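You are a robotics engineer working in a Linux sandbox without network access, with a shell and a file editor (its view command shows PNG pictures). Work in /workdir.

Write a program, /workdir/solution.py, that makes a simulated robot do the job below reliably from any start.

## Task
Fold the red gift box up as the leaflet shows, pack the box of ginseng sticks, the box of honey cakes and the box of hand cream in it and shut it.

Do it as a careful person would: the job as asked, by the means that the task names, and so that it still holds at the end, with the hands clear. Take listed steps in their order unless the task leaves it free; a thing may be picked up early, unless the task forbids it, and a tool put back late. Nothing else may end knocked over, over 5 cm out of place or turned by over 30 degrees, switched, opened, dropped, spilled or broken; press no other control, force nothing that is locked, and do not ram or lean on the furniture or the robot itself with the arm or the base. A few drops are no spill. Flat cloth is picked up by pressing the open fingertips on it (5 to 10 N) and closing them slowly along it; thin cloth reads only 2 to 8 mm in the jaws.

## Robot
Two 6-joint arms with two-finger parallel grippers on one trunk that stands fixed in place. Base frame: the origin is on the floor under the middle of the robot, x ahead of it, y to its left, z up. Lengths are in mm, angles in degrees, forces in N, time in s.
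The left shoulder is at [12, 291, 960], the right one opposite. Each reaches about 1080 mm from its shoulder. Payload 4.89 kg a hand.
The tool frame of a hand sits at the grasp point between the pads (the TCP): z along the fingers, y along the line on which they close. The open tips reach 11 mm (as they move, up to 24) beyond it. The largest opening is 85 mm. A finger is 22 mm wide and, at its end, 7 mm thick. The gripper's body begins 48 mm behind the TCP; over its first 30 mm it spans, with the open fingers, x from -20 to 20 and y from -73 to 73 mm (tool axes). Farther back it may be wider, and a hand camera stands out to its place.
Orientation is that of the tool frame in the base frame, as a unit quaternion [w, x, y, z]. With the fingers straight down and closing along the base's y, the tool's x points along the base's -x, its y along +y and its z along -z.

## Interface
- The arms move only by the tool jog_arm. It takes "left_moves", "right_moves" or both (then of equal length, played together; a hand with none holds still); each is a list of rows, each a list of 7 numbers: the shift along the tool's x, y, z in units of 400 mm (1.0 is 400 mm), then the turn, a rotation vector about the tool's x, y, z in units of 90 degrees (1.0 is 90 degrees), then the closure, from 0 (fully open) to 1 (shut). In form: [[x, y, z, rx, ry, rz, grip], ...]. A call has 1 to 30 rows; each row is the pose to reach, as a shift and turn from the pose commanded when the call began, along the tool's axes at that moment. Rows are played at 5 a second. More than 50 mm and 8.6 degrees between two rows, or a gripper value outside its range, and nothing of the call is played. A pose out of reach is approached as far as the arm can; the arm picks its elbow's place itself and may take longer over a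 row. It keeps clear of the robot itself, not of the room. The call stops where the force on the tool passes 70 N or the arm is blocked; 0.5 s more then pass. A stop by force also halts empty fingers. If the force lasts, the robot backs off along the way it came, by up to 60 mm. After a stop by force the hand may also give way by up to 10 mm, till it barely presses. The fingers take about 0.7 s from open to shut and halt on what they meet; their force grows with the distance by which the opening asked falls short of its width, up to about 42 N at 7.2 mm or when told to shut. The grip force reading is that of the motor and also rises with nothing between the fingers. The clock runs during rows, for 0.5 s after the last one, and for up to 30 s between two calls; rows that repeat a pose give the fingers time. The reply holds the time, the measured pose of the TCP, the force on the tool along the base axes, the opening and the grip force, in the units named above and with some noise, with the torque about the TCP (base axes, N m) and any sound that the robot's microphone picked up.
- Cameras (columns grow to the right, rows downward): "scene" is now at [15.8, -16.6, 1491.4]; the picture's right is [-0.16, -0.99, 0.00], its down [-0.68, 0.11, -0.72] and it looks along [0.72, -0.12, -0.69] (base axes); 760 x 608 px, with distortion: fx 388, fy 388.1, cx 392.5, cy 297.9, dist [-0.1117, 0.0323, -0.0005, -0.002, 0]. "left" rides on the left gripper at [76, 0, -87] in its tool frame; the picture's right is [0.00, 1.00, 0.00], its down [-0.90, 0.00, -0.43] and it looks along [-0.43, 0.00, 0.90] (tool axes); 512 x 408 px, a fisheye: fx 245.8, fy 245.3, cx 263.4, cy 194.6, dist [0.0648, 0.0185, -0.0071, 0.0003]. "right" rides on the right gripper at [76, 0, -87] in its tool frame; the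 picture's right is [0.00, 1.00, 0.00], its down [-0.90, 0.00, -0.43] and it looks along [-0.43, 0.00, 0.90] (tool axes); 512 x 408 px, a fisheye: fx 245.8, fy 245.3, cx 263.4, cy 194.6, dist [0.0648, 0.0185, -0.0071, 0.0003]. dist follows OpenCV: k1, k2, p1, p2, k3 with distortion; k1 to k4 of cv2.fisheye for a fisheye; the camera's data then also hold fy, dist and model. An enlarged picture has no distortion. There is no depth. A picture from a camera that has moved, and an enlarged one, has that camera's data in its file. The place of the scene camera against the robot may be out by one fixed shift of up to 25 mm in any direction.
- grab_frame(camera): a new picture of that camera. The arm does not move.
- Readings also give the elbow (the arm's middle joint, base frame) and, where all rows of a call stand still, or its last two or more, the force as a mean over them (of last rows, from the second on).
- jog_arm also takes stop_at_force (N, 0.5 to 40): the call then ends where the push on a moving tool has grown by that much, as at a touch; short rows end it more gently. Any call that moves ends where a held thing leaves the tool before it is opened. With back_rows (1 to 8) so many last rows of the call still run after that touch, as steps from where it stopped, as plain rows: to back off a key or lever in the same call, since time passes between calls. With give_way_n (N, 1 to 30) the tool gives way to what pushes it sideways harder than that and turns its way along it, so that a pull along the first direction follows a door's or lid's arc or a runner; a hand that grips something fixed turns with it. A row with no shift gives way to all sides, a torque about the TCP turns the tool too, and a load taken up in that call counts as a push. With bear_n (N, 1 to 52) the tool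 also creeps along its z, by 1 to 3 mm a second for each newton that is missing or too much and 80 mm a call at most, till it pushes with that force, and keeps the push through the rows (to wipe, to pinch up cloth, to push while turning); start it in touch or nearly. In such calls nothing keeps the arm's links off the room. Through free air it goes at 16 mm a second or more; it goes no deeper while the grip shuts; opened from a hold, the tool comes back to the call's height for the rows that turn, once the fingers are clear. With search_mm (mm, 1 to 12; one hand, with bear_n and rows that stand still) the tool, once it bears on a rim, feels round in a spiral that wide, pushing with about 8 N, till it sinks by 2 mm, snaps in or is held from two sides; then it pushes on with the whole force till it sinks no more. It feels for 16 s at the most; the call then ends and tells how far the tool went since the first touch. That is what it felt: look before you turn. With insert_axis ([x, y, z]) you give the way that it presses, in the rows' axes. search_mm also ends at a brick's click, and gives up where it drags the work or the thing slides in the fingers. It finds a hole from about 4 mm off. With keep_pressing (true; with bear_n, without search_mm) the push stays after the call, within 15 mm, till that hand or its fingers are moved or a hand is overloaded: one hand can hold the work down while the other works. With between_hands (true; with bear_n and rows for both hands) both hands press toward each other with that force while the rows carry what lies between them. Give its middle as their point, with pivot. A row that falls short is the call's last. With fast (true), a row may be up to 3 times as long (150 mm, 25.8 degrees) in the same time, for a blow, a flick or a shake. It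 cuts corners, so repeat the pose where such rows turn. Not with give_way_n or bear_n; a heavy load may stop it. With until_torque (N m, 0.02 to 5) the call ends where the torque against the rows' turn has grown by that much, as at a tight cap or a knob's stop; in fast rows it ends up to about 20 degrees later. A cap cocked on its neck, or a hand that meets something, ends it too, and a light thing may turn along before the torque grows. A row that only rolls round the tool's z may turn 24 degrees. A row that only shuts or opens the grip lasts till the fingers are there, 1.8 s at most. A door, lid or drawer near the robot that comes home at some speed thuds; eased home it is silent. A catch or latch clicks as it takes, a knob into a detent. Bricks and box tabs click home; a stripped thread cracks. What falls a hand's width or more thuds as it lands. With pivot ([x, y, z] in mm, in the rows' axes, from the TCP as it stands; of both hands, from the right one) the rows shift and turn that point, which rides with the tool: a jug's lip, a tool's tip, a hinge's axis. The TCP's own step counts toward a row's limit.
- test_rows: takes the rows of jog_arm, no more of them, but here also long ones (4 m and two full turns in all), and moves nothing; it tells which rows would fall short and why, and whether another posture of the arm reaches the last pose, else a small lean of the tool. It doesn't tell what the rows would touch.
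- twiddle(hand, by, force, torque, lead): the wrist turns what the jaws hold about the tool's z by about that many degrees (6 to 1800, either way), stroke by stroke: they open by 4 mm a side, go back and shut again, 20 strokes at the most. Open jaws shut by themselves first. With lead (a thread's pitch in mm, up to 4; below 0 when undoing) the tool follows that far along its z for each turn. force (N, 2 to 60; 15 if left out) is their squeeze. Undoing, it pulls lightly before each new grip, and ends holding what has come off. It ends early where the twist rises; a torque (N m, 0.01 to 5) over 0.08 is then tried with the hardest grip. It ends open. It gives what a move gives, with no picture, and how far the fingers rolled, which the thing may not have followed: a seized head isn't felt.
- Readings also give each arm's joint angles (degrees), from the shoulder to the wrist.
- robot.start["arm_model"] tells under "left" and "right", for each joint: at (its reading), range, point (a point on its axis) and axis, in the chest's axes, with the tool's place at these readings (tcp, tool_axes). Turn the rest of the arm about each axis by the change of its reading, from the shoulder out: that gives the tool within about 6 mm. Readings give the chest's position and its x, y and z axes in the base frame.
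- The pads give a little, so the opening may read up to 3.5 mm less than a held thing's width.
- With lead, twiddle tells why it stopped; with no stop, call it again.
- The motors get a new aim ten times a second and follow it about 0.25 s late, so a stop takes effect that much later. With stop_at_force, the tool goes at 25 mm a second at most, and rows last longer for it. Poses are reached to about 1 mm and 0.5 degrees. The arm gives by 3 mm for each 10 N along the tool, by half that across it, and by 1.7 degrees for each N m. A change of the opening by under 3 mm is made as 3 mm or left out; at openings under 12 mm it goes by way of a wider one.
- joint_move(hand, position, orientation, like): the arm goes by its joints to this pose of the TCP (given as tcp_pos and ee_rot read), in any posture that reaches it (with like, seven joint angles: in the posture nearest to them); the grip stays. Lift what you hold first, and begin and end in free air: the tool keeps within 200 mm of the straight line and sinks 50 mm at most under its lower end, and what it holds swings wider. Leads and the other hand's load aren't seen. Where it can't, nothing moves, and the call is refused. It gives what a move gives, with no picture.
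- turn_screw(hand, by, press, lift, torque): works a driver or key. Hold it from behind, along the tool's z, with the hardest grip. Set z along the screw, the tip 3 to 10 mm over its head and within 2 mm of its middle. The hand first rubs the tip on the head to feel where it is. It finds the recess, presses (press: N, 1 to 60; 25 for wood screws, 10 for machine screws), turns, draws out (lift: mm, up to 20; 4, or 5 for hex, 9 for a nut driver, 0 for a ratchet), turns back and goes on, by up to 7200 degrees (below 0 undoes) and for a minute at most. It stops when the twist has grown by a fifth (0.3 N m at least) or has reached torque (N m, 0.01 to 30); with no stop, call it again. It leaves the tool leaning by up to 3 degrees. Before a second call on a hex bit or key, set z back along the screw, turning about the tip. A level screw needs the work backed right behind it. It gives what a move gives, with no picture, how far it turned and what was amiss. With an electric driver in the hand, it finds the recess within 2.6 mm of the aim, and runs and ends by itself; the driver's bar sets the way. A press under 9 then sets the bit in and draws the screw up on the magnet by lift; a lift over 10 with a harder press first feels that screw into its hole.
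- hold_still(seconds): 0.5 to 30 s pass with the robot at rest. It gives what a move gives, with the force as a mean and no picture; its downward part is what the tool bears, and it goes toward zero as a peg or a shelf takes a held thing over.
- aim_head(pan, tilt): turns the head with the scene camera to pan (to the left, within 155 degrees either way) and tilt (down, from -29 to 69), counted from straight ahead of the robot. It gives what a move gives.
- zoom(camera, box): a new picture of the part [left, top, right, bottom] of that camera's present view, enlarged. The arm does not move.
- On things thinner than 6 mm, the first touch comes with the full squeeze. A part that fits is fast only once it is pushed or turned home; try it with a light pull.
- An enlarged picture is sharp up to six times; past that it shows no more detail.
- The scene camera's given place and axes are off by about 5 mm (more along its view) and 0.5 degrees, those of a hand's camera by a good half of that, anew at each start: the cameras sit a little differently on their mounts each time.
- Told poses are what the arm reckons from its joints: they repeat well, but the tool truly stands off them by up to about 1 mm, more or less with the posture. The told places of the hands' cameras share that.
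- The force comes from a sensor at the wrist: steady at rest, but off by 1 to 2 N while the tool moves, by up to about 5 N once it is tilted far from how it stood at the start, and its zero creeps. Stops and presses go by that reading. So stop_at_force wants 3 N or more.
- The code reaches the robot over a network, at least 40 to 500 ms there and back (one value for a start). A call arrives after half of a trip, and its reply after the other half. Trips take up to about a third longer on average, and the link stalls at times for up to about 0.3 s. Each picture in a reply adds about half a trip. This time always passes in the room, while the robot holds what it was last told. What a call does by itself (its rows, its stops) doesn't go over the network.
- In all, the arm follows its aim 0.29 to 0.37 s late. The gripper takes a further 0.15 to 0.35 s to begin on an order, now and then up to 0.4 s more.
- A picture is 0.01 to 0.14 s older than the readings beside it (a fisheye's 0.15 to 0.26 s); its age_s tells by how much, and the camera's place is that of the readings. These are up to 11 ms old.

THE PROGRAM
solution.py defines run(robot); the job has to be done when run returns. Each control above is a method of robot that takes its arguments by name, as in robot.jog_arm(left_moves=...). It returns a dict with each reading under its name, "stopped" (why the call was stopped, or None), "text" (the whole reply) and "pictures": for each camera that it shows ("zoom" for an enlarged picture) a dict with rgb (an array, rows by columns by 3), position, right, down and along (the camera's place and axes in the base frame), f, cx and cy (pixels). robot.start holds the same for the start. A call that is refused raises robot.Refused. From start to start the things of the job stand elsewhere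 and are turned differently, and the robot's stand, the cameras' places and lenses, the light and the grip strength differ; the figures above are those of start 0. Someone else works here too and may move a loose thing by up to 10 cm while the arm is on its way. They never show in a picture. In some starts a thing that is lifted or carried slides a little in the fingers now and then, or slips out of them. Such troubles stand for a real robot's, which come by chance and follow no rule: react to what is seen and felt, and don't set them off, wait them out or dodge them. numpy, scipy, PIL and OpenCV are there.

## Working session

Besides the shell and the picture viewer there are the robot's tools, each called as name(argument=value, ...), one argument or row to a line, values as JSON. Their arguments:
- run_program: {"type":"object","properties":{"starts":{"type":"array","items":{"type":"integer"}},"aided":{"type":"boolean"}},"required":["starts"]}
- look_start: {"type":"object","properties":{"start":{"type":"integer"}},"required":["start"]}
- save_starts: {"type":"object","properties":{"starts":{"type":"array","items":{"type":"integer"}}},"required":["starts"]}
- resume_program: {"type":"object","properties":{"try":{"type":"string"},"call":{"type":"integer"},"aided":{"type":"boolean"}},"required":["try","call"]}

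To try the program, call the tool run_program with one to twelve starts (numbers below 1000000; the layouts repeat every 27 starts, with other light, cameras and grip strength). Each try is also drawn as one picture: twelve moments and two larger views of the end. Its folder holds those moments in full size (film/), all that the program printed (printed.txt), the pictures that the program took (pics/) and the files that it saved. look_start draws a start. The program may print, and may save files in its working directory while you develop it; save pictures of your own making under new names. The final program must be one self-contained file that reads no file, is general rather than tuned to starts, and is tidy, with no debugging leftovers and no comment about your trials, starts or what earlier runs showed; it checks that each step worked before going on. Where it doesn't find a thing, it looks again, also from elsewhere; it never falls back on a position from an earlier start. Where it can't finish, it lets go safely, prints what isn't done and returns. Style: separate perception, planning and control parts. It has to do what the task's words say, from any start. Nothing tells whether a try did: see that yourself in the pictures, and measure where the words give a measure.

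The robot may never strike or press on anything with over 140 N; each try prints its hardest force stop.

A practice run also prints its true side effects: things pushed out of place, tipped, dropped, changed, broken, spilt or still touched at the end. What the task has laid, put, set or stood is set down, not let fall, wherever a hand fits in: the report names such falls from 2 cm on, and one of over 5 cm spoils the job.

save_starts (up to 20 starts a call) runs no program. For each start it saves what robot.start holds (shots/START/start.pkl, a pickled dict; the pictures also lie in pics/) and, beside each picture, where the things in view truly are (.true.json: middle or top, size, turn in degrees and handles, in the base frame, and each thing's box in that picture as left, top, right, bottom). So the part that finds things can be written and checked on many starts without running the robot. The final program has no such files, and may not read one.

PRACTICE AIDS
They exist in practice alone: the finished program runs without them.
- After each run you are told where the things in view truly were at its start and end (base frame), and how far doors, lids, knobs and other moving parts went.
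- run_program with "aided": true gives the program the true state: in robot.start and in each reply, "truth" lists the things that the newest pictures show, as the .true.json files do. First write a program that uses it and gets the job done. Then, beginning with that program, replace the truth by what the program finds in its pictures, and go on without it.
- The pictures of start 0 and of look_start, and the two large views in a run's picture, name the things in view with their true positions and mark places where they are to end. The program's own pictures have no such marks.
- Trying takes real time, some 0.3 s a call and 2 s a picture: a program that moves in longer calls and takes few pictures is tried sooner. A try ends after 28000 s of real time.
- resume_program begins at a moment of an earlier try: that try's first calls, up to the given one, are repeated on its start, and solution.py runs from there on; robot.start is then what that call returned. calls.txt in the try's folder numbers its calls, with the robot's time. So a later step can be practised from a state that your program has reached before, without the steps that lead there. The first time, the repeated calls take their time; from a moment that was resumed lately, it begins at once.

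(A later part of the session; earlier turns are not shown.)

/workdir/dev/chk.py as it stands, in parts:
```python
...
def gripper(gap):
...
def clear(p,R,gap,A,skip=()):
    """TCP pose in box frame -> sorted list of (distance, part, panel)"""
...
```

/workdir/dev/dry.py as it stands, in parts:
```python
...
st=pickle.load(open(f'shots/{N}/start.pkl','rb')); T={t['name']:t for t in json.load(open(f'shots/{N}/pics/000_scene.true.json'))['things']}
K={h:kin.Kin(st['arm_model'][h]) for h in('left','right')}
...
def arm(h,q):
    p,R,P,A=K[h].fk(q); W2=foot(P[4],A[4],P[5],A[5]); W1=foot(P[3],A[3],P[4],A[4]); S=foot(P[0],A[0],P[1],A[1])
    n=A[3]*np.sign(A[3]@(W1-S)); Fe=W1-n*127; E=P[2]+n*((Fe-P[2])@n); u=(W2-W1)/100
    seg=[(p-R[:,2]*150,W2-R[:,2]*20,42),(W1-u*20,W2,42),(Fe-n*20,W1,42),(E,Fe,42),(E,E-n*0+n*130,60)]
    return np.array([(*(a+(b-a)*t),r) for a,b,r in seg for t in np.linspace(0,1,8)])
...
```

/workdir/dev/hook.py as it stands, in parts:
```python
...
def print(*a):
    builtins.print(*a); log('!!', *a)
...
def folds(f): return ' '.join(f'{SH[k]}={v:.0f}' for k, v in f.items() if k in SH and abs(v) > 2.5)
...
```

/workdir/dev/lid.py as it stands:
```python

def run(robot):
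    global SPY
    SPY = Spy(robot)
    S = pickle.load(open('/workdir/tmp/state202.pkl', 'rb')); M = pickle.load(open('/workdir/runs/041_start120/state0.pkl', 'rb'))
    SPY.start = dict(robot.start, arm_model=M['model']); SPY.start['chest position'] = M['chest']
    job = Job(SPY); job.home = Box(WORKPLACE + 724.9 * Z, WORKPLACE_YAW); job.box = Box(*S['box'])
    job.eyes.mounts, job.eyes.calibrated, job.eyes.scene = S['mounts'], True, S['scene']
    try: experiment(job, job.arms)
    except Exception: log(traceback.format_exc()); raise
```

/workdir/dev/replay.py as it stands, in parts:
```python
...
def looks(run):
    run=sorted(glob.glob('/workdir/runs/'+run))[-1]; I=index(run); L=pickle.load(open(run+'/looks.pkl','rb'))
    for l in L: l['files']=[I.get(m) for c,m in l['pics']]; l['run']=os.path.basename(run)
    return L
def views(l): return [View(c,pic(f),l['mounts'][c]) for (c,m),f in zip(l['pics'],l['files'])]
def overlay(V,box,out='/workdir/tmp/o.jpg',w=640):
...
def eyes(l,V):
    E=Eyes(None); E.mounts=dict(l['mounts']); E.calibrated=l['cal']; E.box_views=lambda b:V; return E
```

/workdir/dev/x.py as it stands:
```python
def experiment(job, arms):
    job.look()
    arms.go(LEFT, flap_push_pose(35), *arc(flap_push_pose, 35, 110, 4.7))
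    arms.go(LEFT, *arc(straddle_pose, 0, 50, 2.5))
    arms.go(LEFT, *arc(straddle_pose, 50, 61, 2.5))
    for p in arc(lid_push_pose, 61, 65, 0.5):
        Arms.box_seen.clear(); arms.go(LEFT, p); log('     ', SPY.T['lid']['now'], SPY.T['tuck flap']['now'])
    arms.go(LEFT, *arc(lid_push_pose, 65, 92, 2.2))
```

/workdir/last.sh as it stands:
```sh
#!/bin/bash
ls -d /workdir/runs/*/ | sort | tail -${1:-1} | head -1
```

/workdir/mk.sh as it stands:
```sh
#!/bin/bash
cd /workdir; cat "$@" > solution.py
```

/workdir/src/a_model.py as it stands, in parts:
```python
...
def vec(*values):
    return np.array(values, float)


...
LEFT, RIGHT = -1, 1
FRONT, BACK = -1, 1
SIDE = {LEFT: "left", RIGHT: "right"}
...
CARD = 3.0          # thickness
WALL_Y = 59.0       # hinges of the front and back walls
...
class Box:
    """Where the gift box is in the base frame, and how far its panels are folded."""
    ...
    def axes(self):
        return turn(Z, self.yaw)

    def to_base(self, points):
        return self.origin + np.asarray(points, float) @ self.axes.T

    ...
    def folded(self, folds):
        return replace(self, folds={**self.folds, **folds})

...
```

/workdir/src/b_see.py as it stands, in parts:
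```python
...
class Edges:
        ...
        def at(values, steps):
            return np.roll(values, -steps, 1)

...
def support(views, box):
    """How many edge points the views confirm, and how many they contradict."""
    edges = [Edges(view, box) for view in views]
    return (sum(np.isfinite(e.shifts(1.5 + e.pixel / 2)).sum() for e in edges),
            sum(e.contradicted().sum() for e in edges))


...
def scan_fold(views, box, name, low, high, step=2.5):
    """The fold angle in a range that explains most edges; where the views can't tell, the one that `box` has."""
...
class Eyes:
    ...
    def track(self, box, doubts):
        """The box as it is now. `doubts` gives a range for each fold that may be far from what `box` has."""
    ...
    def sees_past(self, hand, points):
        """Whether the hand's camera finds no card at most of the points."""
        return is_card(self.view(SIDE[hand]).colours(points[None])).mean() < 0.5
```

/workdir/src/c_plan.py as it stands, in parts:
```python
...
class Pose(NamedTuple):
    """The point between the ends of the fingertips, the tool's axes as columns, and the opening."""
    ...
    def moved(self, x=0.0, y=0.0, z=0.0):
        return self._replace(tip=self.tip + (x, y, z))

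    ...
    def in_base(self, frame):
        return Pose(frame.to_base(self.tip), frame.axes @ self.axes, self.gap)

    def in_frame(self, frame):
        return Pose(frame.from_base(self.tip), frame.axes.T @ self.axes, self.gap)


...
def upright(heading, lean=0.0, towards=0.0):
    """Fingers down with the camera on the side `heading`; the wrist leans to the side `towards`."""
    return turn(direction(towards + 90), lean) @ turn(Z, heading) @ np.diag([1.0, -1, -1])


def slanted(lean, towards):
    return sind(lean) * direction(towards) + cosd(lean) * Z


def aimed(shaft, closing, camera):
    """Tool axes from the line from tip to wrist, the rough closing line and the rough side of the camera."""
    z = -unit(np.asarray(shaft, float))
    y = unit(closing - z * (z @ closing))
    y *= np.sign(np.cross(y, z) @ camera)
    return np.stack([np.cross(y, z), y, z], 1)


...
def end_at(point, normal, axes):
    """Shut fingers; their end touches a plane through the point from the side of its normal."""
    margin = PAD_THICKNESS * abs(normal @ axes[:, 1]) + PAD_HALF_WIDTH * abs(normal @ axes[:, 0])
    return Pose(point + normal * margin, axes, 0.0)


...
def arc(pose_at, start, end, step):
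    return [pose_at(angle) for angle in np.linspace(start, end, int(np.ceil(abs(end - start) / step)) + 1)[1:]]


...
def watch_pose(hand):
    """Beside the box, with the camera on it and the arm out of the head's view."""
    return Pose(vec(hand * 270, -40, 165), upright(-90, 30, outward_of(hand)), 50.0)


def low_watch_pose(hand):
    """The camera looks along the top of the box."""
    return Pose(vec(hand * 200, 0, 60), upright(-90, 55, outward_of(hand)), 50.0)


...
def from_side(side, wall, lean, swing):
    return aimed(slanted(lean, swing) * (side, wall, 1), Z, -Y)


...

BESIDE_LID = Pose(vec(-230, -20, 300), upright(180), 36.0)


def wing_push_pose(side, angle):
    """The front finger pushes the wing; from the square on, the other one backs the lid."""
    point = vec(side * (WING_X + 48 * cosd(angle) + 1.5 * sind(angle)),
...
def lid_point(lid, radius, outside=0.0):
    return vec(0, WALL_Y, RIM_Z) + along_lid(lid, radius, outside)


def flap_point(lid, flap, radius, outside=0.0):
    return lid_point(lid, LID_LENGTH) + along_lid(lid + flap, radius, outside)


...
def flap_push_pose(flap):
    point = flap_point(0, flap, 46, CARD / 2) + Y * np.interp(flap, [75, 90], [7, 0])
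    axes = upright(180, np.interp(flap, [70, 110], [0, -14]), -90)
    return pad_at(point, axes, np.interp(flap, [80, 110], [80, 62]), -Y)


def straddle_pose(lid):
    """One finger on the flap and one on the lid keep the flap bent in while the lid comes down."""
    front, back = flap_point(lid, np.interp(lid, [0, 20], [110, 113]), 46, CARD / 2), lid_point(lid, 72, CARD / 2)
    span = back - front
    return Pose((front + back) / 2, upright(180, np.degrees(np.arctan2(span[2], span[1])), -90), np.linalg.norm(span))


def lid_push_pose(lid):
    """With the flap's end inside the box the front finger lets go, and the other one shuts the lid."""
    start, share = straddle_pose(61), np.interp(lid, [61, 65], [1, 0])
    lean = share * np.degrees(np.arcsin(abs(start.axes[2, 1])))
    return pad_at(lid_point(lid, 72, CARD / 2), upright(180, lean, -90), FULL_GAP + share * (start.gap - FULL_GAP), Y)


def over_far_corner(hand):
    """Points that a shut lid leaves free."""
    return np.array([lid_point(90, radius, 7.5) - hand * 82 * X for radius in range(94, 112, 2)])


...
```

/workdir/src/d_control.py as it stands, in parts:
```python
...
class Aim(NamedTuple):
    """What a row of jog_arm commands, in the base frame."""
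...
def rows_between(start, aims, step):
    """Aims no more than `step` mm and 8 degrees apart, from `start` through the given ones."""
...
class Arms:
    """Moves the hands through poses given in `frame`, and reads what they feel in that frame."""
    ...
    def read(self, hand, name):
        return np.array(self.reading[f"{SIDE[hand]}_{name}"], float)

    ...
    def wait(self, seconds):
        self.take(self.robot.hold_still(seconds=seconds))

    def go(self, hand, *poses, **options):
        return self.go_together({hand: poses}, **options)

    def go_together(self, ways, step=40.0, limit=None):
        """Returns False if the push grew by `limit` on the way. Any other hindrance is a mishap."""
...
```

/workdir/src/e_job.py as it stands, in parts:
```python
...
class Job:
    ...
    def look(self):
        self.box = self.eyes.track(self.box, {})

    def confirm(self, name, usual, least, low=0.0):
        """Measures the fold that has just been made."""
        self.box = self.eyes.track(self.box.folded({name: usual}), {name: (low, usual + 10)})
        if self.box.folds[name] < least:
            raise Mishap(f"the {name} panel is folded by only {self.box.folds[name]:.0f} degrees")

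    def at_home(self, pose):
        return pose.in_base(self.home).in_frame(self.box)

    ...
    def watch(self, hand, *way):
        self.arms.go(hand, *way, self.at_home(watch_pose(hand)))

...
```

```bash
cd /workdir; cat dev/dry.py; cat dev/chk.py | head -70
```

```text
import sys,pickle,json,glob
sys.path.insert(0,'dev')
exec(''.join(open(f).read() for f in sorted(glob.glob('src/*.py'))))
import chk,kin
np.set_printoptions(precision=0,suppress=True,linewidth=220)
N=int(sys.argv[1]); VERB=sys.argv[2:] 
st=pickle.load(open(f'shots/{N}/start.pkl','rb')); T={t['name']:t for t in json.load(open(f'shots/{N}/pics/000_scene.true.json'))['things']}
K={h:kin.Kin(st['arm_model'][h]) for h in('left','right')}
SH={'front':'F','back':'B','lid':'L','flap':'T'}
for s in SIDE.values(): SH.update({f'{s} front ear':s[0]+'fe',f'{s} back ear':s[0]+'be',f'{s} wing':s[0]+'w',f'{s} outer':s[0]+'o',f'{s} strip':s[0]+'t',f'{s} inner':s[0]+'i'})
def foot(p,a,q,b):
    t=np.linalg.lstsq(np.stack([a,-b],1),q-p,rcond=None)[0]; return p+a*t[0]
def arm(h,q):
    p,R,P,A=K[h].fk(q); W2=foot(P[4],A[4],P[5],A[5]); W1=foot(P[3],A[3],P[4],A[4]); S=foot(P[0],A[0],P[1],A[1])
    n=A[3]*np.sign(A[3]@(W1-S)); Fe=W1-n*127; E=P[2]+n*((Fe-P[2])@n); u=(W2-W1)/100
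    seg=[(p-R[:,2]*150,W2-R[:,2]*20,42),(W1-u*20,W2,42),(Fe-n*20,W1,42),(E,Fe,42),(E,E-n*0+n*130,60)]
    return np.array([(*(a+(b-a)*t),r) for a,b,r in seg for t in np.linspace(0,1,8)])
class Robot:
    start=st; n=0; t=0
    def __init__(s):
        s.q={h:K[h].at.copy() for h in K}; s.p={h:(np.array(st[h+'_tcp_pos']),Rotation.from_quat(np.roll(st[h+'_ee_rot'],-1)).as_matrix(),85.) for h in K}
    def reply(s):
        r=dict(stopped=None,text='heard: click')
        for h,(p,R,g) in s.p.items():
            r[h+'_tcp_pos']=p; r[h+'_ee_rot']=np.roll(Rotation.from_matrix(R).as_quat(),1); low=(p+R[:,2]*tip_reach(g))[2]-11*abs(R[2,0])-(g/2+7)*abs(R[2,1])-725-(3 if job.held and SIDE[job.held.hand]==h else 0)
            r[h+'_contact_force']=vec(0,0,3.4*max(0,-low)); r[h+'_finger_gap']=g+7 if g in(46,44,34) or abs(g-round(g))<1e-6 and round(g) in(46,44,34) and h=='right' else 9.6 if g<1 else g
        return r
    def hold_still(s,seconds): s.t+=seconds; return s.reply()
    def jog_arm(s,stop_at_force=None,**m):
        s.n+=1; fr=sys._getframe(1)
        while fr.f_code.co_name in('go','go_together','wait','set_gap','play'): fr=fr.f_back
        tag=f'{fr.f_code.co_name}:{fr.f_lineno-fr.f_code.co_firstlineno}'; p0=dict(s.p); n=len(next(iter(m.values()))); assert n<=30; s.t+=n*.2+.5
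        best={}; pair=999; err=0; box=job.box; A={SH[k]:v for k,v in box.folds.items() if k in SH}
        for i in range(n):
            for k,rows in m.items():
                h=k[:-6]; r=np.array(rows[i]); p,R,_=p0[h]; p1=p+R@r[:3]*400; R1=R@Rotation.from_rotvec(r[3:6]*90,degrees=True).as_matrix()
                assert np.linalg.norm(p1-s.p[h][0])<50 and np.degrees(Rotation.from_matrix(s.p[h][1].T@R1).magnitude())<8.6 and 0<=r[6]<=1
                s.p[h]=(p1,R1,85*(1-r[6])); s.q[h],e=K[h].ik(p1,R1,s.q[h],40); err=max(err,e)
                if VERB and (tag.split(':')[0] in VERB or VERB==['all']):
                    for d,part,pn in chk.clear(box.from_base(p1),box.axes.T@R1,s.p[h][2],A,skip=('table',))[:6]:
                        if pn!='table' and d<best.get(pn,(12,))[0]: best[pn]=(d,part,i)
            if i%2==0 or i==n-1:
                F=[np.vstack([arm(h,s.q[h]),np.pad(np.vstack(list(chk.gripper(s.p[h][2]).values()))[::5]@s.p[h][1].T+s.p[h][0],((0,0),(0,1)))]) for h in K]
                pair=min(pair,(np.linalg.norm(F[0][:,None,:3]-F[1][:,:3],axis=2)-F[0][:,None,3]-F[1][:,3]).min())
        if err>1 or pair<25 or best: print(' ',s.n,tag,list(m),f'rows{n}',f'IKERR{err:.0f} {s.q}' if err>1 else '',f'pair{pair:.0f}' if pair<25 else '',*[f'{pn}-{v[1]}:{v[0]:.0f}@{v[2]}' for pn,v in best.items()])
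        return s.reply()
Eyes.find_blank=lambda s,e:(Box(vec(*T['red gift box']['centre'][:2],725),T['red gift box']['yaw']),View('scene',st['pictures']['scene'],np.zeros(6)))
Eyes.aim=lambda s,p:None; Eyes.track=lambda s,b,d:b; Eyes.box_views=lambda s,b:[]; Eyes.calibrate=lambda s,b,v:b; Eyes.sees_in_box=lambda *a:True
SP={g.name:Spot(vec(*T[g.name]['centre'][:2],746),T[g.name]['yaw']) for g in GOODS}
Eyes.spot_from_head=lambda s,g,m,r:SP[g.name]; Eyes.spot_from_hand=lambda s,h,g,m:SP[g.name]
_bn=Job.put_down
def bn(s,g,sp): print('  fetch',g[3:]); _bn(s,g,sp); SP[g.good.name]=sp
Job.put_down=bn; Eyes.sees_past=lambda *a:True
def boe(s,hand,pose_at,force,out):
    s.go(hand,pose_at(0,-8).moved(z=100)); s.land({hand:pose_at(0,-8)},3.5); s.go(hand,pose_at(0,force/1.6)); return force/1.6
Arms.bear_on_edge=boe
robot=Robot(); job=Job(robot)
import os
only=os.environ.get('ONLY')
for k,(name,step) in enumerate(job.steps()):
    if only and str(k) not in only.split(','): continue
    if not only: print(k,name,robot.n,f'{robot.t:.0f}s')
    assert job.attempt(name,step)
import numpy as np, cv2
from scipy.spatial.transform import Rotation as Rot
def _seg(a,b,xs,r=6,n=7):
    P=[];a=np.array(a,float);b=np.array(b,float)
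    for t in np.linspace(0,1,n):
        for x in xs:
            for k in range(4): P.append((x,*(a+(b-a)*t+r*np.array([np.cos(k*np.pi/2),np.sin(k*np.pi/2)]))))
    return P
def gripper(gap):
    dy=37-(85.4-gap)/2; dz=np.sqrt(57.5**2-dy**2); fi=np.array([13.2+dy,60.9+dz]); fo=fi+(18,-6.5); tip=fi[1]+44.5
    th=np.radians(45.8*(1-gap/85)); cj=np.array([30.6+31.5*np.cos(th)+6.1*np.sin(th),54.9+31.5*np.sin(th)-6.1*np.cos(th)])
    G={}
    G['pad']=[(x,gap/2+y,tip-z) for x in(-11,0,11) for y in(0,7) for z in np.linspace(0,37,9)]
    G['fol']=[(x,gap/2+y,tip-z) for x in(-7,7) for y,z in((10,7),(13,11),(14,20),(18,30),(24,40))]+_seg(fi,fo,(-13.5,13.5),5,3)
    G['link']=_seg(fo,cj,(-13.5,13.5))+_seg((13.2,60.9),fi,(-19.5,19.5),5)+_seg((30.6,54.9),cj,(-13,13))
    G={k:np.vstack([np.array(v),np.array(v)*(1,-1,1)]) for k,v in G.items()}
    A=np.linspace(0,2*np.pi,24,endpoint=False)
    G['body']=np.array([(r*np.cos(a),r*np.sin(a),z) for z,r in((55,37),(40,38),(20,38),(0,38),(-20,40),(-45,40),(-70,44),(-100,44),(-130,44),(-155,44)) for a in A]+[(x,y,z) for x in(-22,0,22) for y in(-22,0,22) for z in(75,)]+[(x,y,65) for x in(-30,30) for y in(-25,0,25)])
    G['cam']=np.array([(76+x,y,138.4-87+z) for x in(-20,0,20) for y in(-15,0,15) for z in(-30,-12,6)]+[(x,0,20) for x in(45,55)])
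    return {k:v-(0,0,138.4) for k,v in G.items()}
def _T(ax,p,deg):
    R=Rot.from_rotvec(np.array(ax,float)*deg,degrees=True).as_matrix(); M=np.eye(4); M[:3,:3]=R; M[:3,3]=np.array(p)-R@p; return M
def panels(A):
    g=lambda k:A.get(k,0); P={}
    rect=lambda x0,x1,y0,y1:[(x0,y0),(x1,y0),(x1,y1),(x0,y1)]
    F=_T((-1,0,0),(0,-59,1.5),g('F')); B=_T((1,0,0),(0,59,1.5),g('B')); L=B@_T((1,0,0),(0,134,1.5),g('L'))
    P['base']=(np.eye(4),rect(-98,98,-59,59)); P['F']=(F,rect(-96,96,-134.5,-59)); P['B']=(B,rect(-96,96,59,134)); P['L']=(L,rect(-87,87,134,249))
    P['T']=(L@_T((1,0,0),(0,248.4,1.5),g('T')),[(-81,249),(81,249),(81,303),(76,312),(66,317),(-66,317),(-76,312),(-81,303)])
    for n,s in(('l',-1),('r',1)):
        ear=[(95,62),(146,62.5),(149,66),(149,117),(125,130.5),(95,132)]; ax=(0,-s,0); m=lambda Q,t=1:[(s*x,t*y) for x,y in Q]
        P[n+'be']=(B@_T(ax,(s*95,0,1.5),g(n+'be')),m(ear)); P[n+'fe']=(F@_T(ax,(s*95,0,1.5),g(n+'fe')),m(ear,-1))
        P[n+'w']=(L@_T(ax,(s*87,0,1.5),g(n+'w')),m([(87,138),(98,139),(120,149),(140,168),(152,187),(152,219),(87,243)]))
        O=_T(ax,(s*98.3,0,1.5),g(n+'o')); S=O@_T(ax,(s*173.3,0,1.5),g(n+'t')); I=S@_T(ax,(s*180.1,0,1.5),g(n+'i'))
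        P[n+'o']=(O,m(rect(98.3,174,-60.5,60.5))); P[n+'t']=(S,m(rect(173.3,180.1,-57,57))); P[n+'i']=(I,m([(180.1,-57),(255,-53),(255,53),(180.1,57)]))
    return P
def pdist(pts,M,poly):
    q=(pts-M[:3,3])@M[:3,:3]; a=np.array(poly,float); e=np.roll(a,-1,0)-a
    d=q[:,None,:2]-a; t=np.clip((d*e).sum(2)/(e*e).sum(1),0,1); de=np.linalg.norm(d-t[...,None]*e,axis=2).min(1)
    cr=e[:,0]*d[...,1]-e[:,1]*d[...,0]; inside=(cr>=0).all(1)|(cr<=0).all(1); de[inside]=0
    return np.hypot(de,np.maximum(abs(q[:,2]-1.5)-1.5,0))
def clear(p,R,gap,A,skip=()):
    """TCP pose in box frame -> sorted list of (distance, part, panel)"""
    out=[]; P=panels(A)
    for k,v in gripper(gap).items():
        w=v@R.T+p; out.append((round(float(w[:,2].min()),1),k,'table'))
        for n,(M,poly) in P.items():
            if (k,n) in skip or n in skip: continue
            out.append((round(float(pdist(w,M,poly).min()),1),k,n))
    return sorted(o for o in out if o[1:] not in skip)
def pair(p,R,g,p2,R2,g2):
    from scipy.spatial import cKDTree
    a=np.vstack(list(gripper(g).values()))@R.T+p; b=np.vstack(list(gripper(g2).values()))@R2.T+p2
    return round(float(cKDTree(a).query(b)[0].min()),1)
```

```bash
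cd /workdir; cat > tmp/bs.py <<'EOF'
import sys; sys.argv=['x','0']
src=open('dev/dry.py').read().split('class Robot')[0]; exec(src)
box=Box(vec(585,60,725),-90)
A=dict(F=90,B=91,T=36,lw=96,rw=96,lfe=90,rfe=90,lbe=90,rbe=90,lo=90,lt=90,li=90,ro=90,rt=90,ri=90)
def follow(h,q,poses):
    err=0; out=[]
    aims=[Aim(p.tcp,p.axes,p.gap) for p in (x.in_base(box) for x in poses)]
    for a in rows_between(aims[0],aims,30):
        q,e=K[h].ik(a.tcp,a.axes,q,60); err=max(err,e); out.append((q.copy(),a))
    return out,err
def cloud(h,q,a): return np.vstack([arm(h,q),np.pad(np.vstack(list(chk.gripper(a.gap).values()))[::5]@a.axes.T+a.tcp,((0,0),(0,1)))])
def start(h):
    p=Pose(np.array(st[h+'_tcp_pos']),Rotation.from_quat(np.roll(st[h+'_ee_rot'],-1)).as_matrix(),85.).in_frame(box); return p
Lw,e=follow('left',K['left'].at.copy(),[start('left'),watch_pose(LEFT),BESIDE_LID,flap_push_pose(35).moved(z=30)])
Lw,e=follow('left',Lw[-1][0],[flap_push_pose(35).moved(z=30),flap_push_pose(35),*arc(flap_push_pose,35,110,15),*arc(straddle_pose,0,61,8),*arc(lid_push_pose,65,92,8)])
LC=[cloud('left',*x) for x in Lw]
q0=follow('right',K['right'].at.copy(),[start('right'),watch_pose(RIGHT)])[0][-1][0]
def test(name,axes,x=10,z=35):
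    p=end_at(vec(x,61.5,z),Y,axes)
    w,e=follow('right',q0,[watch_pose(RIGHT),p.moved(170,20,50),p.moved(30,20,10),p]); q,a=w[-1]; C=cloud('right',q,a)
    pair=min((np.linalg.norm(C[:,None,:3]-F[:,:3],axis=2)-C[:,None,3]-F[:,3]).min() for F in LC)
    cl=[c for c in chk.clear(p.tcp,p.axes,0,A) if c[1] not in('pad',)][:3]
    leaf=min(np.min(np.linalg.norm(C[:,:2]-l,axis=1)-C[:,3]) for l in ((765,285),(850,225),(900,190),(950,150),(1000,80),(1065,0)))
    print(name,f'err{e:.0f} q{q} pair{pair:.0f} low{(C[:,2]-C[:,3]).min()-725:.0f} leaf{leaf:.0f}',cl)
for lean in (45,55,62):
  for tw in (35,50):
    sh=slanted(lean,tw)
    test(f'{lean},{tw} cam-y',aimed(sh,np.cross(sh,Y),-Y))
    test(f'{lean},{tw} cam+x',aimed(sh,Y,X))
    test(f'{lean},{tw} vert cam-y',aimed(sh,Z,-Y))
    test(f'{lean},{tw} head0',upright(0,lean,tw))
EOF
python3 tmp/bs.py
```

```text
45,35 cam-y err0 q[ 14.  54.  71. 106.  49.  -2.] pair26 low32 leaf229 [(0.0, 'cam', 'rw'), (3.6, 'cam', 'L'), (8.1, 'fol', 'B')]
45,35 cam+x err0 q[ 14.  54.  72. 106.  49. -92.] pair57 low28 leaf228 [(0.0, 'link', 'L'), (0.2, 'link', 'rw'), (0.5, 'link', 'B')]
45,35 vert cam-y err0 q[ 14.  55.  70. 105.  49. -28.] pair26 low33 leaf244 [(6.7, 'fol', 'B'), (9.3, 'cam', 'L'), (9.4, 'cam', 'rw')]
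45,35 head0 err0 q[ 14.  54.  71. 106.  49. -83.] pair50 low29 leaf232 [(0.0, 'link', 'L'), (0.5, 'link', 'B'), (1.3, 'fol', 'B')]
45,50 cam-y err0 q[16. 60. 56. 87. 54. -4.] pair36 low30 leaf206 [(0.0, 'cam', 'L'), (0.0, 'cam', 'rw'), (8.8, 'fol', 'B')]
45,50 cam+x err0 q[ 16.  60.  57.  88.  54. -94.] pair48 low29 leaf206 [(2.7, 'fol', 'B'), (4.5, 'link', 'L'), (7.7, 'link', 'rw')]
45,50 vert cam-y err0 q[ 16.  60.  56.  87.  54. -44.] pair26 low33 leaf200 [(6.5, 'fol', 'B'), (15.2, 'link', 'L'), (15.8, 'fol', 'L')]
45,50 head0 err0 q[ 16.  60.  57.  87.  54. -84.] pair39 low29 leaf206 [(3.4, 'fol', 'B'), (4.9, 'link', 'L'), (10.2, 'fol', 'L')]
55,35 cam-y err0 q[ 12.  58.  68.  96.  41. -15.] pair39 low32 leaf237 [(8.4, 'fol', 'B'), (9.8, 'cam', 'rw'), (11.1, 'cam', 'L')]
55,35 cam+x err0 q[  12.   57.   69.   97.   41. -104.] pair72 low22 leaf229 [(0.0, 'link', 'L'), (0.4, 'link', 'rw'), (1.4, 'link', 'B')]
55,35 vert cam-y err0 q[ 12.  58.  67.  96.  41. -36.] pair43 low32 leaf246 [(7.4, 'fol', 'B'), (13.5, 'link', 'B'), (15.4, 'link', 'L')]
55,35 head0 err0 q[ 12.  57.  68.  96.  41. -91.] pair63 low27 leaf234 [(0.0, 'link', 'L'), (0.0, 'link', 'rw'), (2.5, 'fol', 'B')]
55,50 cam-y err0 q[ 14.  65.  49.  74.  48. -17.] pair44 low30 leaf202 [(8.3, 'cam', 'rw'), (8.8, 'cam', 'L'), (9.1, 'fol', 'B')]
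55,50 cam+x err0 q[  14.   65.   50.   75.   48. -107.] pair65 low27 leaf202 [(3.7, 'fol', 'B'), (14.4, 'fol', 'L'), (15.1, 'link', 'B')]
55,50 vert cam-y err0 q[ 14.  65.  49.  74.  48. -52.] pair43 low32 leaf199 [(7.4, 'fol', 'B'), (20.9, 'link', 'L'), (21.2, 'fol', 'L')]
55,50 head0 err0 q[ 14.  65.  50.  75.  48. -92.] pair55 low27 leaf203 [(4.7, 'fol', 'B'), (15.4, 'link', 'B'), (15.4, 'link', 'L')]
62,35 cam-y err0 q[ 11.  60.  65.  87.  36. -25.] pair52 low23 leaf243 [(8.5, 'fol', 'B'), (14.6, 'link', 'B'), (18.2, 'link', 'L')]
62,35 cam+x err0 q[  11.   60.   65.   88.   36. -115.] pair77 low4 leaf230 [(-0.3, 'cam', 'table'), (1.1, 'link', 'L'), (1.9, 'link', 'B')]
62,35 vert cam-y err0 q[ 11.  61.  64.  87.  36. -44.] pair56 low24 leaf248 [(7.8, 'fol', 'B'), (14.9, 'link', 'B'), (18.1, 'link', 'L')]
62,35 head0 err0 q[ 11.  60.  65.  88.  36. -99.] pair72 low15 leaf234 [(3.2, 'link', 'L'), (3.3, 'fol', 'B'), (4.6, 'link', 'rw')]
62,50 cam-y err0 q[ 13.  69.  43.  64.  45. -29.] pair53 low25 leaf195 [(9.2, 'fol', 'B'), (22.4, 'link', 'B'), (22.7, 'link', 'table')]
62,50 cam+x err0 q[  13.   69.   44.   65.   45. -119.] pair77 low10 leaf195 [(4.0, 'cam', 'table'), (4.1, 'fol', 'B'), (18.2, 'fol', 'L')]
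62,50 vert cam-y err0 q[ 13.  70.  42.  64.  45. -58.] pair54 low24 leaf192 [(8.0, 'fol', 'B'), (21.4, 'link', 'table'), (23.1, 'link', 'B')]
62,50 head0 err0 q[ 13.  69.  43.  64.  45. -98.] pair65 low26 leaf197 [(5.4, 'fol', 'B'), (19.2, 'link', 'B'), (19.7, 'link', 'L')]
```

```bash
cd /workdir; python3 - <<'EOF'
import re
p=open('src/c_plan.py').read()
p=p.replace('''BESIDE_LID = Pose(vec(-230, -20, 300), upright(180), 36.0)
''','''BESIDE_LID = Pose(vec(-230, -20, 300), upright(180), 36.0)
BEHIND_BOX = end_at(vec(10, WALL_Y + CARD / 2, 35), Y, from_side(RIGHT, BACK, 58, 45))
WAY_BEHIND_BOX = [BEHIND_BOX.moved(170, 20, 50), BEHIND_BOX.moved(30, 20, 10), BEHIND_BOX]
FLAP_INSIDE = 70.0      # the lid's angle at which the flap's end is well under the rim
''')
p=p.replace('''    front, back = flap_point(lid, np.interp(lid, [0, 20], [110, 113]), 46, CARD / 2), lid_point(lid, 72, CARD / 2)
''','''    flap = np.interp(lid, [0, 20, 60, FLAP_INSIDE], [110, 114, 114, 107])
    front = flap_point(lid, flap, np.interp(lid, [58, FLAP_INSIDE], [46, 30]), CARD / 2)
    back = lid_point(lid, 72, CARD / 2)
''')
p=p.replace('''    start, share = straddle_pose(61), np.interp(lid, [61, 65], [1, 0])
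''','''    start, share = straddle_pose(FLAP_INSIDE), np.interp(lid - FLAP_INSIDE, [0, 6], [1, 0])
''')
open('src/c_plan.py','w').write(p)
EOF
cat > dev/x.py <<'EOF'
def experiment(job, arms):
    job.look()
    arms.go(RIGHT, *WAY_BEHIND_BOX, step=25)
    arms.go(LEFT, flap_push_pose(35), *arc(flap_push_pose, 35, 110, 4.7))
    for a, b in ((0, 30), (30, 50), (50, 56), (56, 60), (60, 65), (65, 70)):
        Arms.box_seen.clear(); arms.go(LEFT, *arc(straddle_pose, a, b, 2.5))
    Arms.box_seen.clear(); arms.go(LEFT, *arc(lid_push_pose, 70, 76, 0.75))
    Arms.box_seen.clear(); arms.go(LEFT, *arc(lid_push_pose, 76, 94, 2))
    arms.wait(6)
    arms.go(LEFT, lid_push_pose(94).moved(z=20), step=4)
    job.watch(RIGHT, *WAY_BEHIND_BOX[-2::-1])
    Arms.box_seen.clear(); job.watch(LEFT, lid_push_pose(92).moved(-150, 0, 90))
    job.box = job.box.folded({"flap": 91, "left wing": 92, "right wing": 92})
    job.confirm("lid", 89, 75)
    arms.go_together({hand: [low_watch_pose(hand)] for hand in SIDE})
    print([job.eyes.sees_past(hand, job.box.to_base(over_far_corner(hand))) for hand in SIDE])
    arms.go_together({hand: [job.at_home(watch_pose(hand))] for hand in SIDE})
EOF
./mk.sh src/*.py dev/hook.py dev/lid.py dev/x.py
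```

```text
(no output)
```

resume_program(
  try="042_start202",
  call=386,
  aided=true,
)

```text
start 202: the program ran to its end; ended at 817 s after 28 calls; force stops 0; side effects: none; picture: runs/044_start202/film.png
truly, at the start (base frame, mm): red gift box middle [645.0, -133.0, 726.0], turned -34.0 degrees; box of ginseng sticks middle [979.0, -481.0, 737.0], turned -26.0 degrees; red gift box inside top [647.0, -130.0, 728.0], turned -34.0 degrees; box of honey cakes middle [1019.0, -398.0, 737.0], turned -26.0 degrees; box of hand cream middle [1059.0, -315.0, 737.0], turned -26.0 degrees; red gift box left back ear middle [598.0, 14.0, 726.0], turned to 0.0 degrees (shut 90.0, open 0.0); red gift box left lid wing middle [657.0, 90.0, 726.0], turned to 0.0 degrees (shut 90.0, open 0.0); red gift box left wall top middle [499.0, -33.0, 726.0], turned to 0.0 degrees (shut 90.0, open 0.0); red gift box left inner wall middle [465.0, -10.0, 726.0], turned to 0.0 degrees (shut 90.0, open 0.0); red gift box left outer wall middle [532.0, -56.0, 726.0], turned to -0.0 degrees (shut 90.0, open 0.0); red gift box back wall middle [699.0, -53.0, 726.0], turned to -0.0 degrees (shut 90.0, open 0.0); red gift box lid middle [753.0, 25.0, 726.0], turned to -0.0 degrees (shut 90.0, open 0.0); red gift box left front ear middle [491.0, -143.0, 726.0], turned to -0.0 degrees (shut 90.0, open 0.0); red gift box tuck flap middle [804.0, 100.0, 726.0], turned to -0.0 degrees (shut 90.0, open 0.0); red gift box front wall middle [590.0, -212.0, 726.0], turned to -0.0 degrees (shut 90.0, open 0.0); red gift box right front ear middle [691.0, -280.0, 726.0], turned to -0.0 degrees (shut 90.0, open 0.0)
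truly, at the end (base frame, mm): red gift box middle [579.0, 58.0, 726.0], turned -89.0 degrees; red gift box right wall top middle [580.0, -37.0, 801.0], turned to 92.7 degrees (shut 90.0, open 0.0); red gift box left wall top middle [578.0, 153.0, 801.0], turned to 92.7 degrees (shut 90.0, open 0.0); red gift box right outer wall middle [580.0, -40.0, 764.0], turned to 89.7 degrees (shut 90.0, open 0.0); red gift box right front ear middle [547.0, -37.0, 763.0], turned to 89.5 degrees (shut 90.0, open 0.0); red gift box left outer wall middle [578.0, 157.0, 764.0], turned to 89.7 degrees (shut 90.0, open 0.0); red gift box left front ear middle [545.0, 153.0, 763.0], turned to 89.5 degrees (shut 90.0, open 0.0); red gift box right inner wall middle [580.0, -33.0, 764.0], turned to 86.7 degrees (shut 90.0, open 0.0); red gift box right lid wing middle [582.0, -26.0, 771.0], turned to 96.0 degrees (shut 90.0, open 0.0); red gift box left inner wall middle [578.0, 149.0, 764.0], turned to 86.8 degrees (shut 90.0, open 0.0); red gift box left lid wing middle [580.0, 143.0, 771.0], turned to 95.0 degrees (shut 90.0, open 0.0); red gift box lid middle [579.0, 58.0, 799.0], turned to 91.3 degrees (shut 90.0, open 0.0); red gift box front wall middle [520.0, 57.0, 764.0], turned to 89.3 degrees (shut 90.0, open 0.0); red gift box tuck flap middle [523.0, 57.0, 763.0], turned to 88.3 degrees (shut 90.0, open 0.0); red gift box back wall middle [637.0, 59.0, 764.0], turned to 91.0 degrees (shut 90.0, open 0.0)
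truly, parts that move: red gift box left back ear turns from 90 (shut) to 0 (open) degrees: 0 at the start, 0 to 0 on the way, 0 at the end; red gift box left lid wing turns from 90 (shut) to 0 (open) degrees: 0 at the start, 0 to 95.1 on the way, 95 at the end; red gift box left wall top turns from 90 (shut) to 0 (open) degrees: 0 at the start, 0 to 92.7 on the way, 92.7 at the end; red gift box left inner wall turns from 90 (shut) to 0 (open) degrees: 0 at the start, 0 to 86.8 on the way, 86.8 at the end; red gift box left outer wall turns from 90 (shut) to 0 (open) degrees: -0 at the start, -0 to 89.7 on the way, 89.7 at the end; red gift box back wall turns from 90 (shut) to 0 (open) degrees: -0 at the start, -0 to 91 on the way, 91 at the end; red gift box lid turns from 90 (shut) to 0 (open) degrees: -0 at the start, -0 to 91.3 on the way, 91.3 at the end; red gift box left front ear turns from 90 (shut) to 0 (open) degrees: -0 at the start, -0 to 89.5 on the way, 89.5 at the end
[np.True_, np.True_]
```

```bash
cd /workdir; cat $(./last.sh)/log.txt | sed -E 's/ (ginse|honey|hand )\[[^]]*\]y-?[0-9]+t[0-9]+//g; s/ [lr](be|fe|s|i|o)=[0-9]+//g' | cut -c1-260
```

```text
  LOOK#3 0.4s [580.   57.8 724.9] -89.2 moved[-0.8 -0. ] sup[(26, 0), (174, 2), (98, 6)]  ERR[ 0.2  1.  -0.1] y-0.2 
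#4 experiment:2 l[  0.6  80.3 259. ] F[-0.6 -0.3  0.9] g81 r[ 8.8 69.3 35.6] F[-0.4 -1.  -0.5] g0 | F=90 B=90 T=37 lw=95 rw=96 BOX[-0.2 -1.   1.1]y0t0 
#5 experiment:3 l[ -0.4  45.3 171.7] F[-1.3 -1.4  6.8] g63 r[ 9.1 69.2 35.7] F[-0.7 -1.  -0.8] g0 | L=9 T=103 
#6 experiment:5 l[ -0.8  -2.3 141. ] F[-0.8 -1.4  3.6] g52 r[ 9.1 69.4 35.6] F[-0.5 -0.3 -0.8] g0 | F=90 B=91 L=36 T=110 lw=95 rw=96 BOX[-0.2  0.   1.1]y0t0 
#7 experiment:5 l[ -0.1 -19.7 116.2] F[ 1.  -2.8  2.5] g52 r[ 9.  69.6 35.5] F[-0.8  0.2 -1.1] g0 | F=90 B=91 L=48 T=111 lw=95 rw=96 BOX[-0.2  1.   1.1]y0t0 
#8 experiment:5 l[ -0.4 -22.8 107.9] F[ 2.  -1.4  3.2] g52 r[ 9.  69.6 35.6] F[-0.8  0.1 -1.5] g0 | F=90 B=91 L=53 T=112 lw=95 rw=96 BOX[-0.2  1.   1.1]y0t0 
#9 experiment:5 l[ -0.6 -25.5 103. ] F[ 0.7 -3.4  2.5] g51 r[ 9.1 69.4 35.6] F[-0.5  0.  -0.7] g0 | F=90 B=91 L=58 T=110 lw=95 rw=96 BOX[-0.2  1.   1.1]y0t0 row 2 (left hand): the held thing left the tool; the commanded p
#10 recover_aims:3 l[ -0.3 -25.6 103.5] F[ 1.1 -1.4  2.3] g50 r[ 9.1 69.4 35.7] F[-0.6 -0.5 -0.6] g0 |  
#11 experiment:5 l[ -0.3 -25.6 103. ] F[ 0.9 -4.1  4.1] g50 r[ 9.  69.4 35.7] F[-0.5 -0.5 -0.5] g0 |  
#12 experiment:5 l[ -0.3 -27.9  99.1] F[ 0.9 -4.2  4.9] g48 r[ 9.  69.5 35.7] F[-0.6 -0.3 -0.9] g0 | F=90 B=91 L=63 T=108 lw=95 rw=96 BOX[-0.2  1.   1.1]y0t0 
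#13 experiment:5 l[ -0.5 -29.7  95.1] F[ 1.3 -1.   2.2] g47 r[ 9.  69.6 35.7] F[-0.6 -0.2 -1. ] g0 | F=90 B=91 L=67 T=105 lw=95 rw=96 BOX[-0.2  1.   1.1]y0t0 row 2 (left hand): the held thing left the tool; the commanded p
#14 recover_aims:3 l[ -0.5 -29.6  95.2] F[ 1.  -1.3  1.8] g47 r[ 9.  69.6 35.7] F[-0.7 -0.2 -1.3] g0 |  
#15 experiment:5 l[ -0.5 -29.7  95.1] F[ 0.3 -1.7  3.4] g47 r[ 9.1 69.6 35.6] F[-0.6 -0.7 -1.3] g0 |  
#16 experiment:6 l[  0.1 -53.1  96.2] F[-2.   0.5  3.4] g85 r[ 9.1 69.5 35.7] F[-0.4 -1.1 -0.8] g0 | F=89 B=91 L=73 T=103 lw=95 rw=96 BOX[-0.2 -1.   1.1]y0t0 
#17 experiment:7 l[  0.2 -55.1  74.1] F[-1.  -0.8  3.4] g85 r[ 9.1 69.5 35.8] F[-0.7 -0.9 -0.8] g0 | F=89 B=91 L=91 T=88 lw=95 rw=96 BOX[-0.2 -1.   1.1]y0t0 
#18 experiment:8 l[  0.2 -55.1  74.1] F[-1. -1.  3.] g85 r[ 9.1 69.5 35.8] F[-0.9 -1.3 -1.2] g0 |  
#19 experiment:9 l[  0.3 -55.8  92.8] F[-0.2 -0.6  0.4] g85 r[ 9.1 69.5 35.7] F[-1.  -0.8 -1.1] g0 | 
#20 watch:1 l[  0.4 -55.6  92.6] F[-0.3 -0.2  0.3] g85 | 
#21 watch:1 | L=91 lw=95 rw=96 BOX[-0.2 -1.   1.1]y0t0 
  LOOK#24 2.6s [579.8  57.6 724.9] -89.5 moved[ 0.2 -0.2] sup[(168, 0), (142, 0), (109, 0)] L=84 ERR[ 0.4  0.8 -0.1] y-0.5 L-7
#25 experiment:14 l[-200.1   -0.1   59.4] F[-0.7 -1.1 -0.1] g50 r[199.    0.8  60.9] F[-0.6 -1.8  0.9] g50 | B=91 
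  PAST -1 True
  PAST 1 True
!! [np.True_, np.True_]
#28 experiment:16 | F=89 
```

```bash
cd /workdir; cat > tmp/l.py <<'EOF'
exec(open('/workdir/dev/replay.py').read())
L=looks('044_start202'); l=[x for x in L if x['kind']=='track'][-1]; V=views(l); E=eyes(l,V)
b=E.track(Box(*l['box']),l['doubts']); print(b.folds['lid'],b.folds['flap'],b.folds['front'])
for a in (75,78,81,84,87,90,93):
    f=b.folded({'lid':a}); print(a,[tuple(map(int,support([v],f))) for v in V])
print(scan_fold(V,b.folded({'lid':89}),'lid',0,99))
overlay(V,b)
EOF
python3 tmp/l.py
```

```text
84.33082017915478 91.02701935716753 88.05378403409922
75 [(137, 29), (123, 28), (83, 3)]
78 [(144, 23), (133, 18), (83, 3)]
81 [(150, 7), (135, 8), (83, 1)]
84 [(167, 0), (141, 1), (110, 1)]
87 [(148, 0), (127, 0), (109, 0)]
90 [(148, 0), (127, 0), (109, 0)]
93 [(148, 0), (127, 0), (109, 0)]
85.0
```

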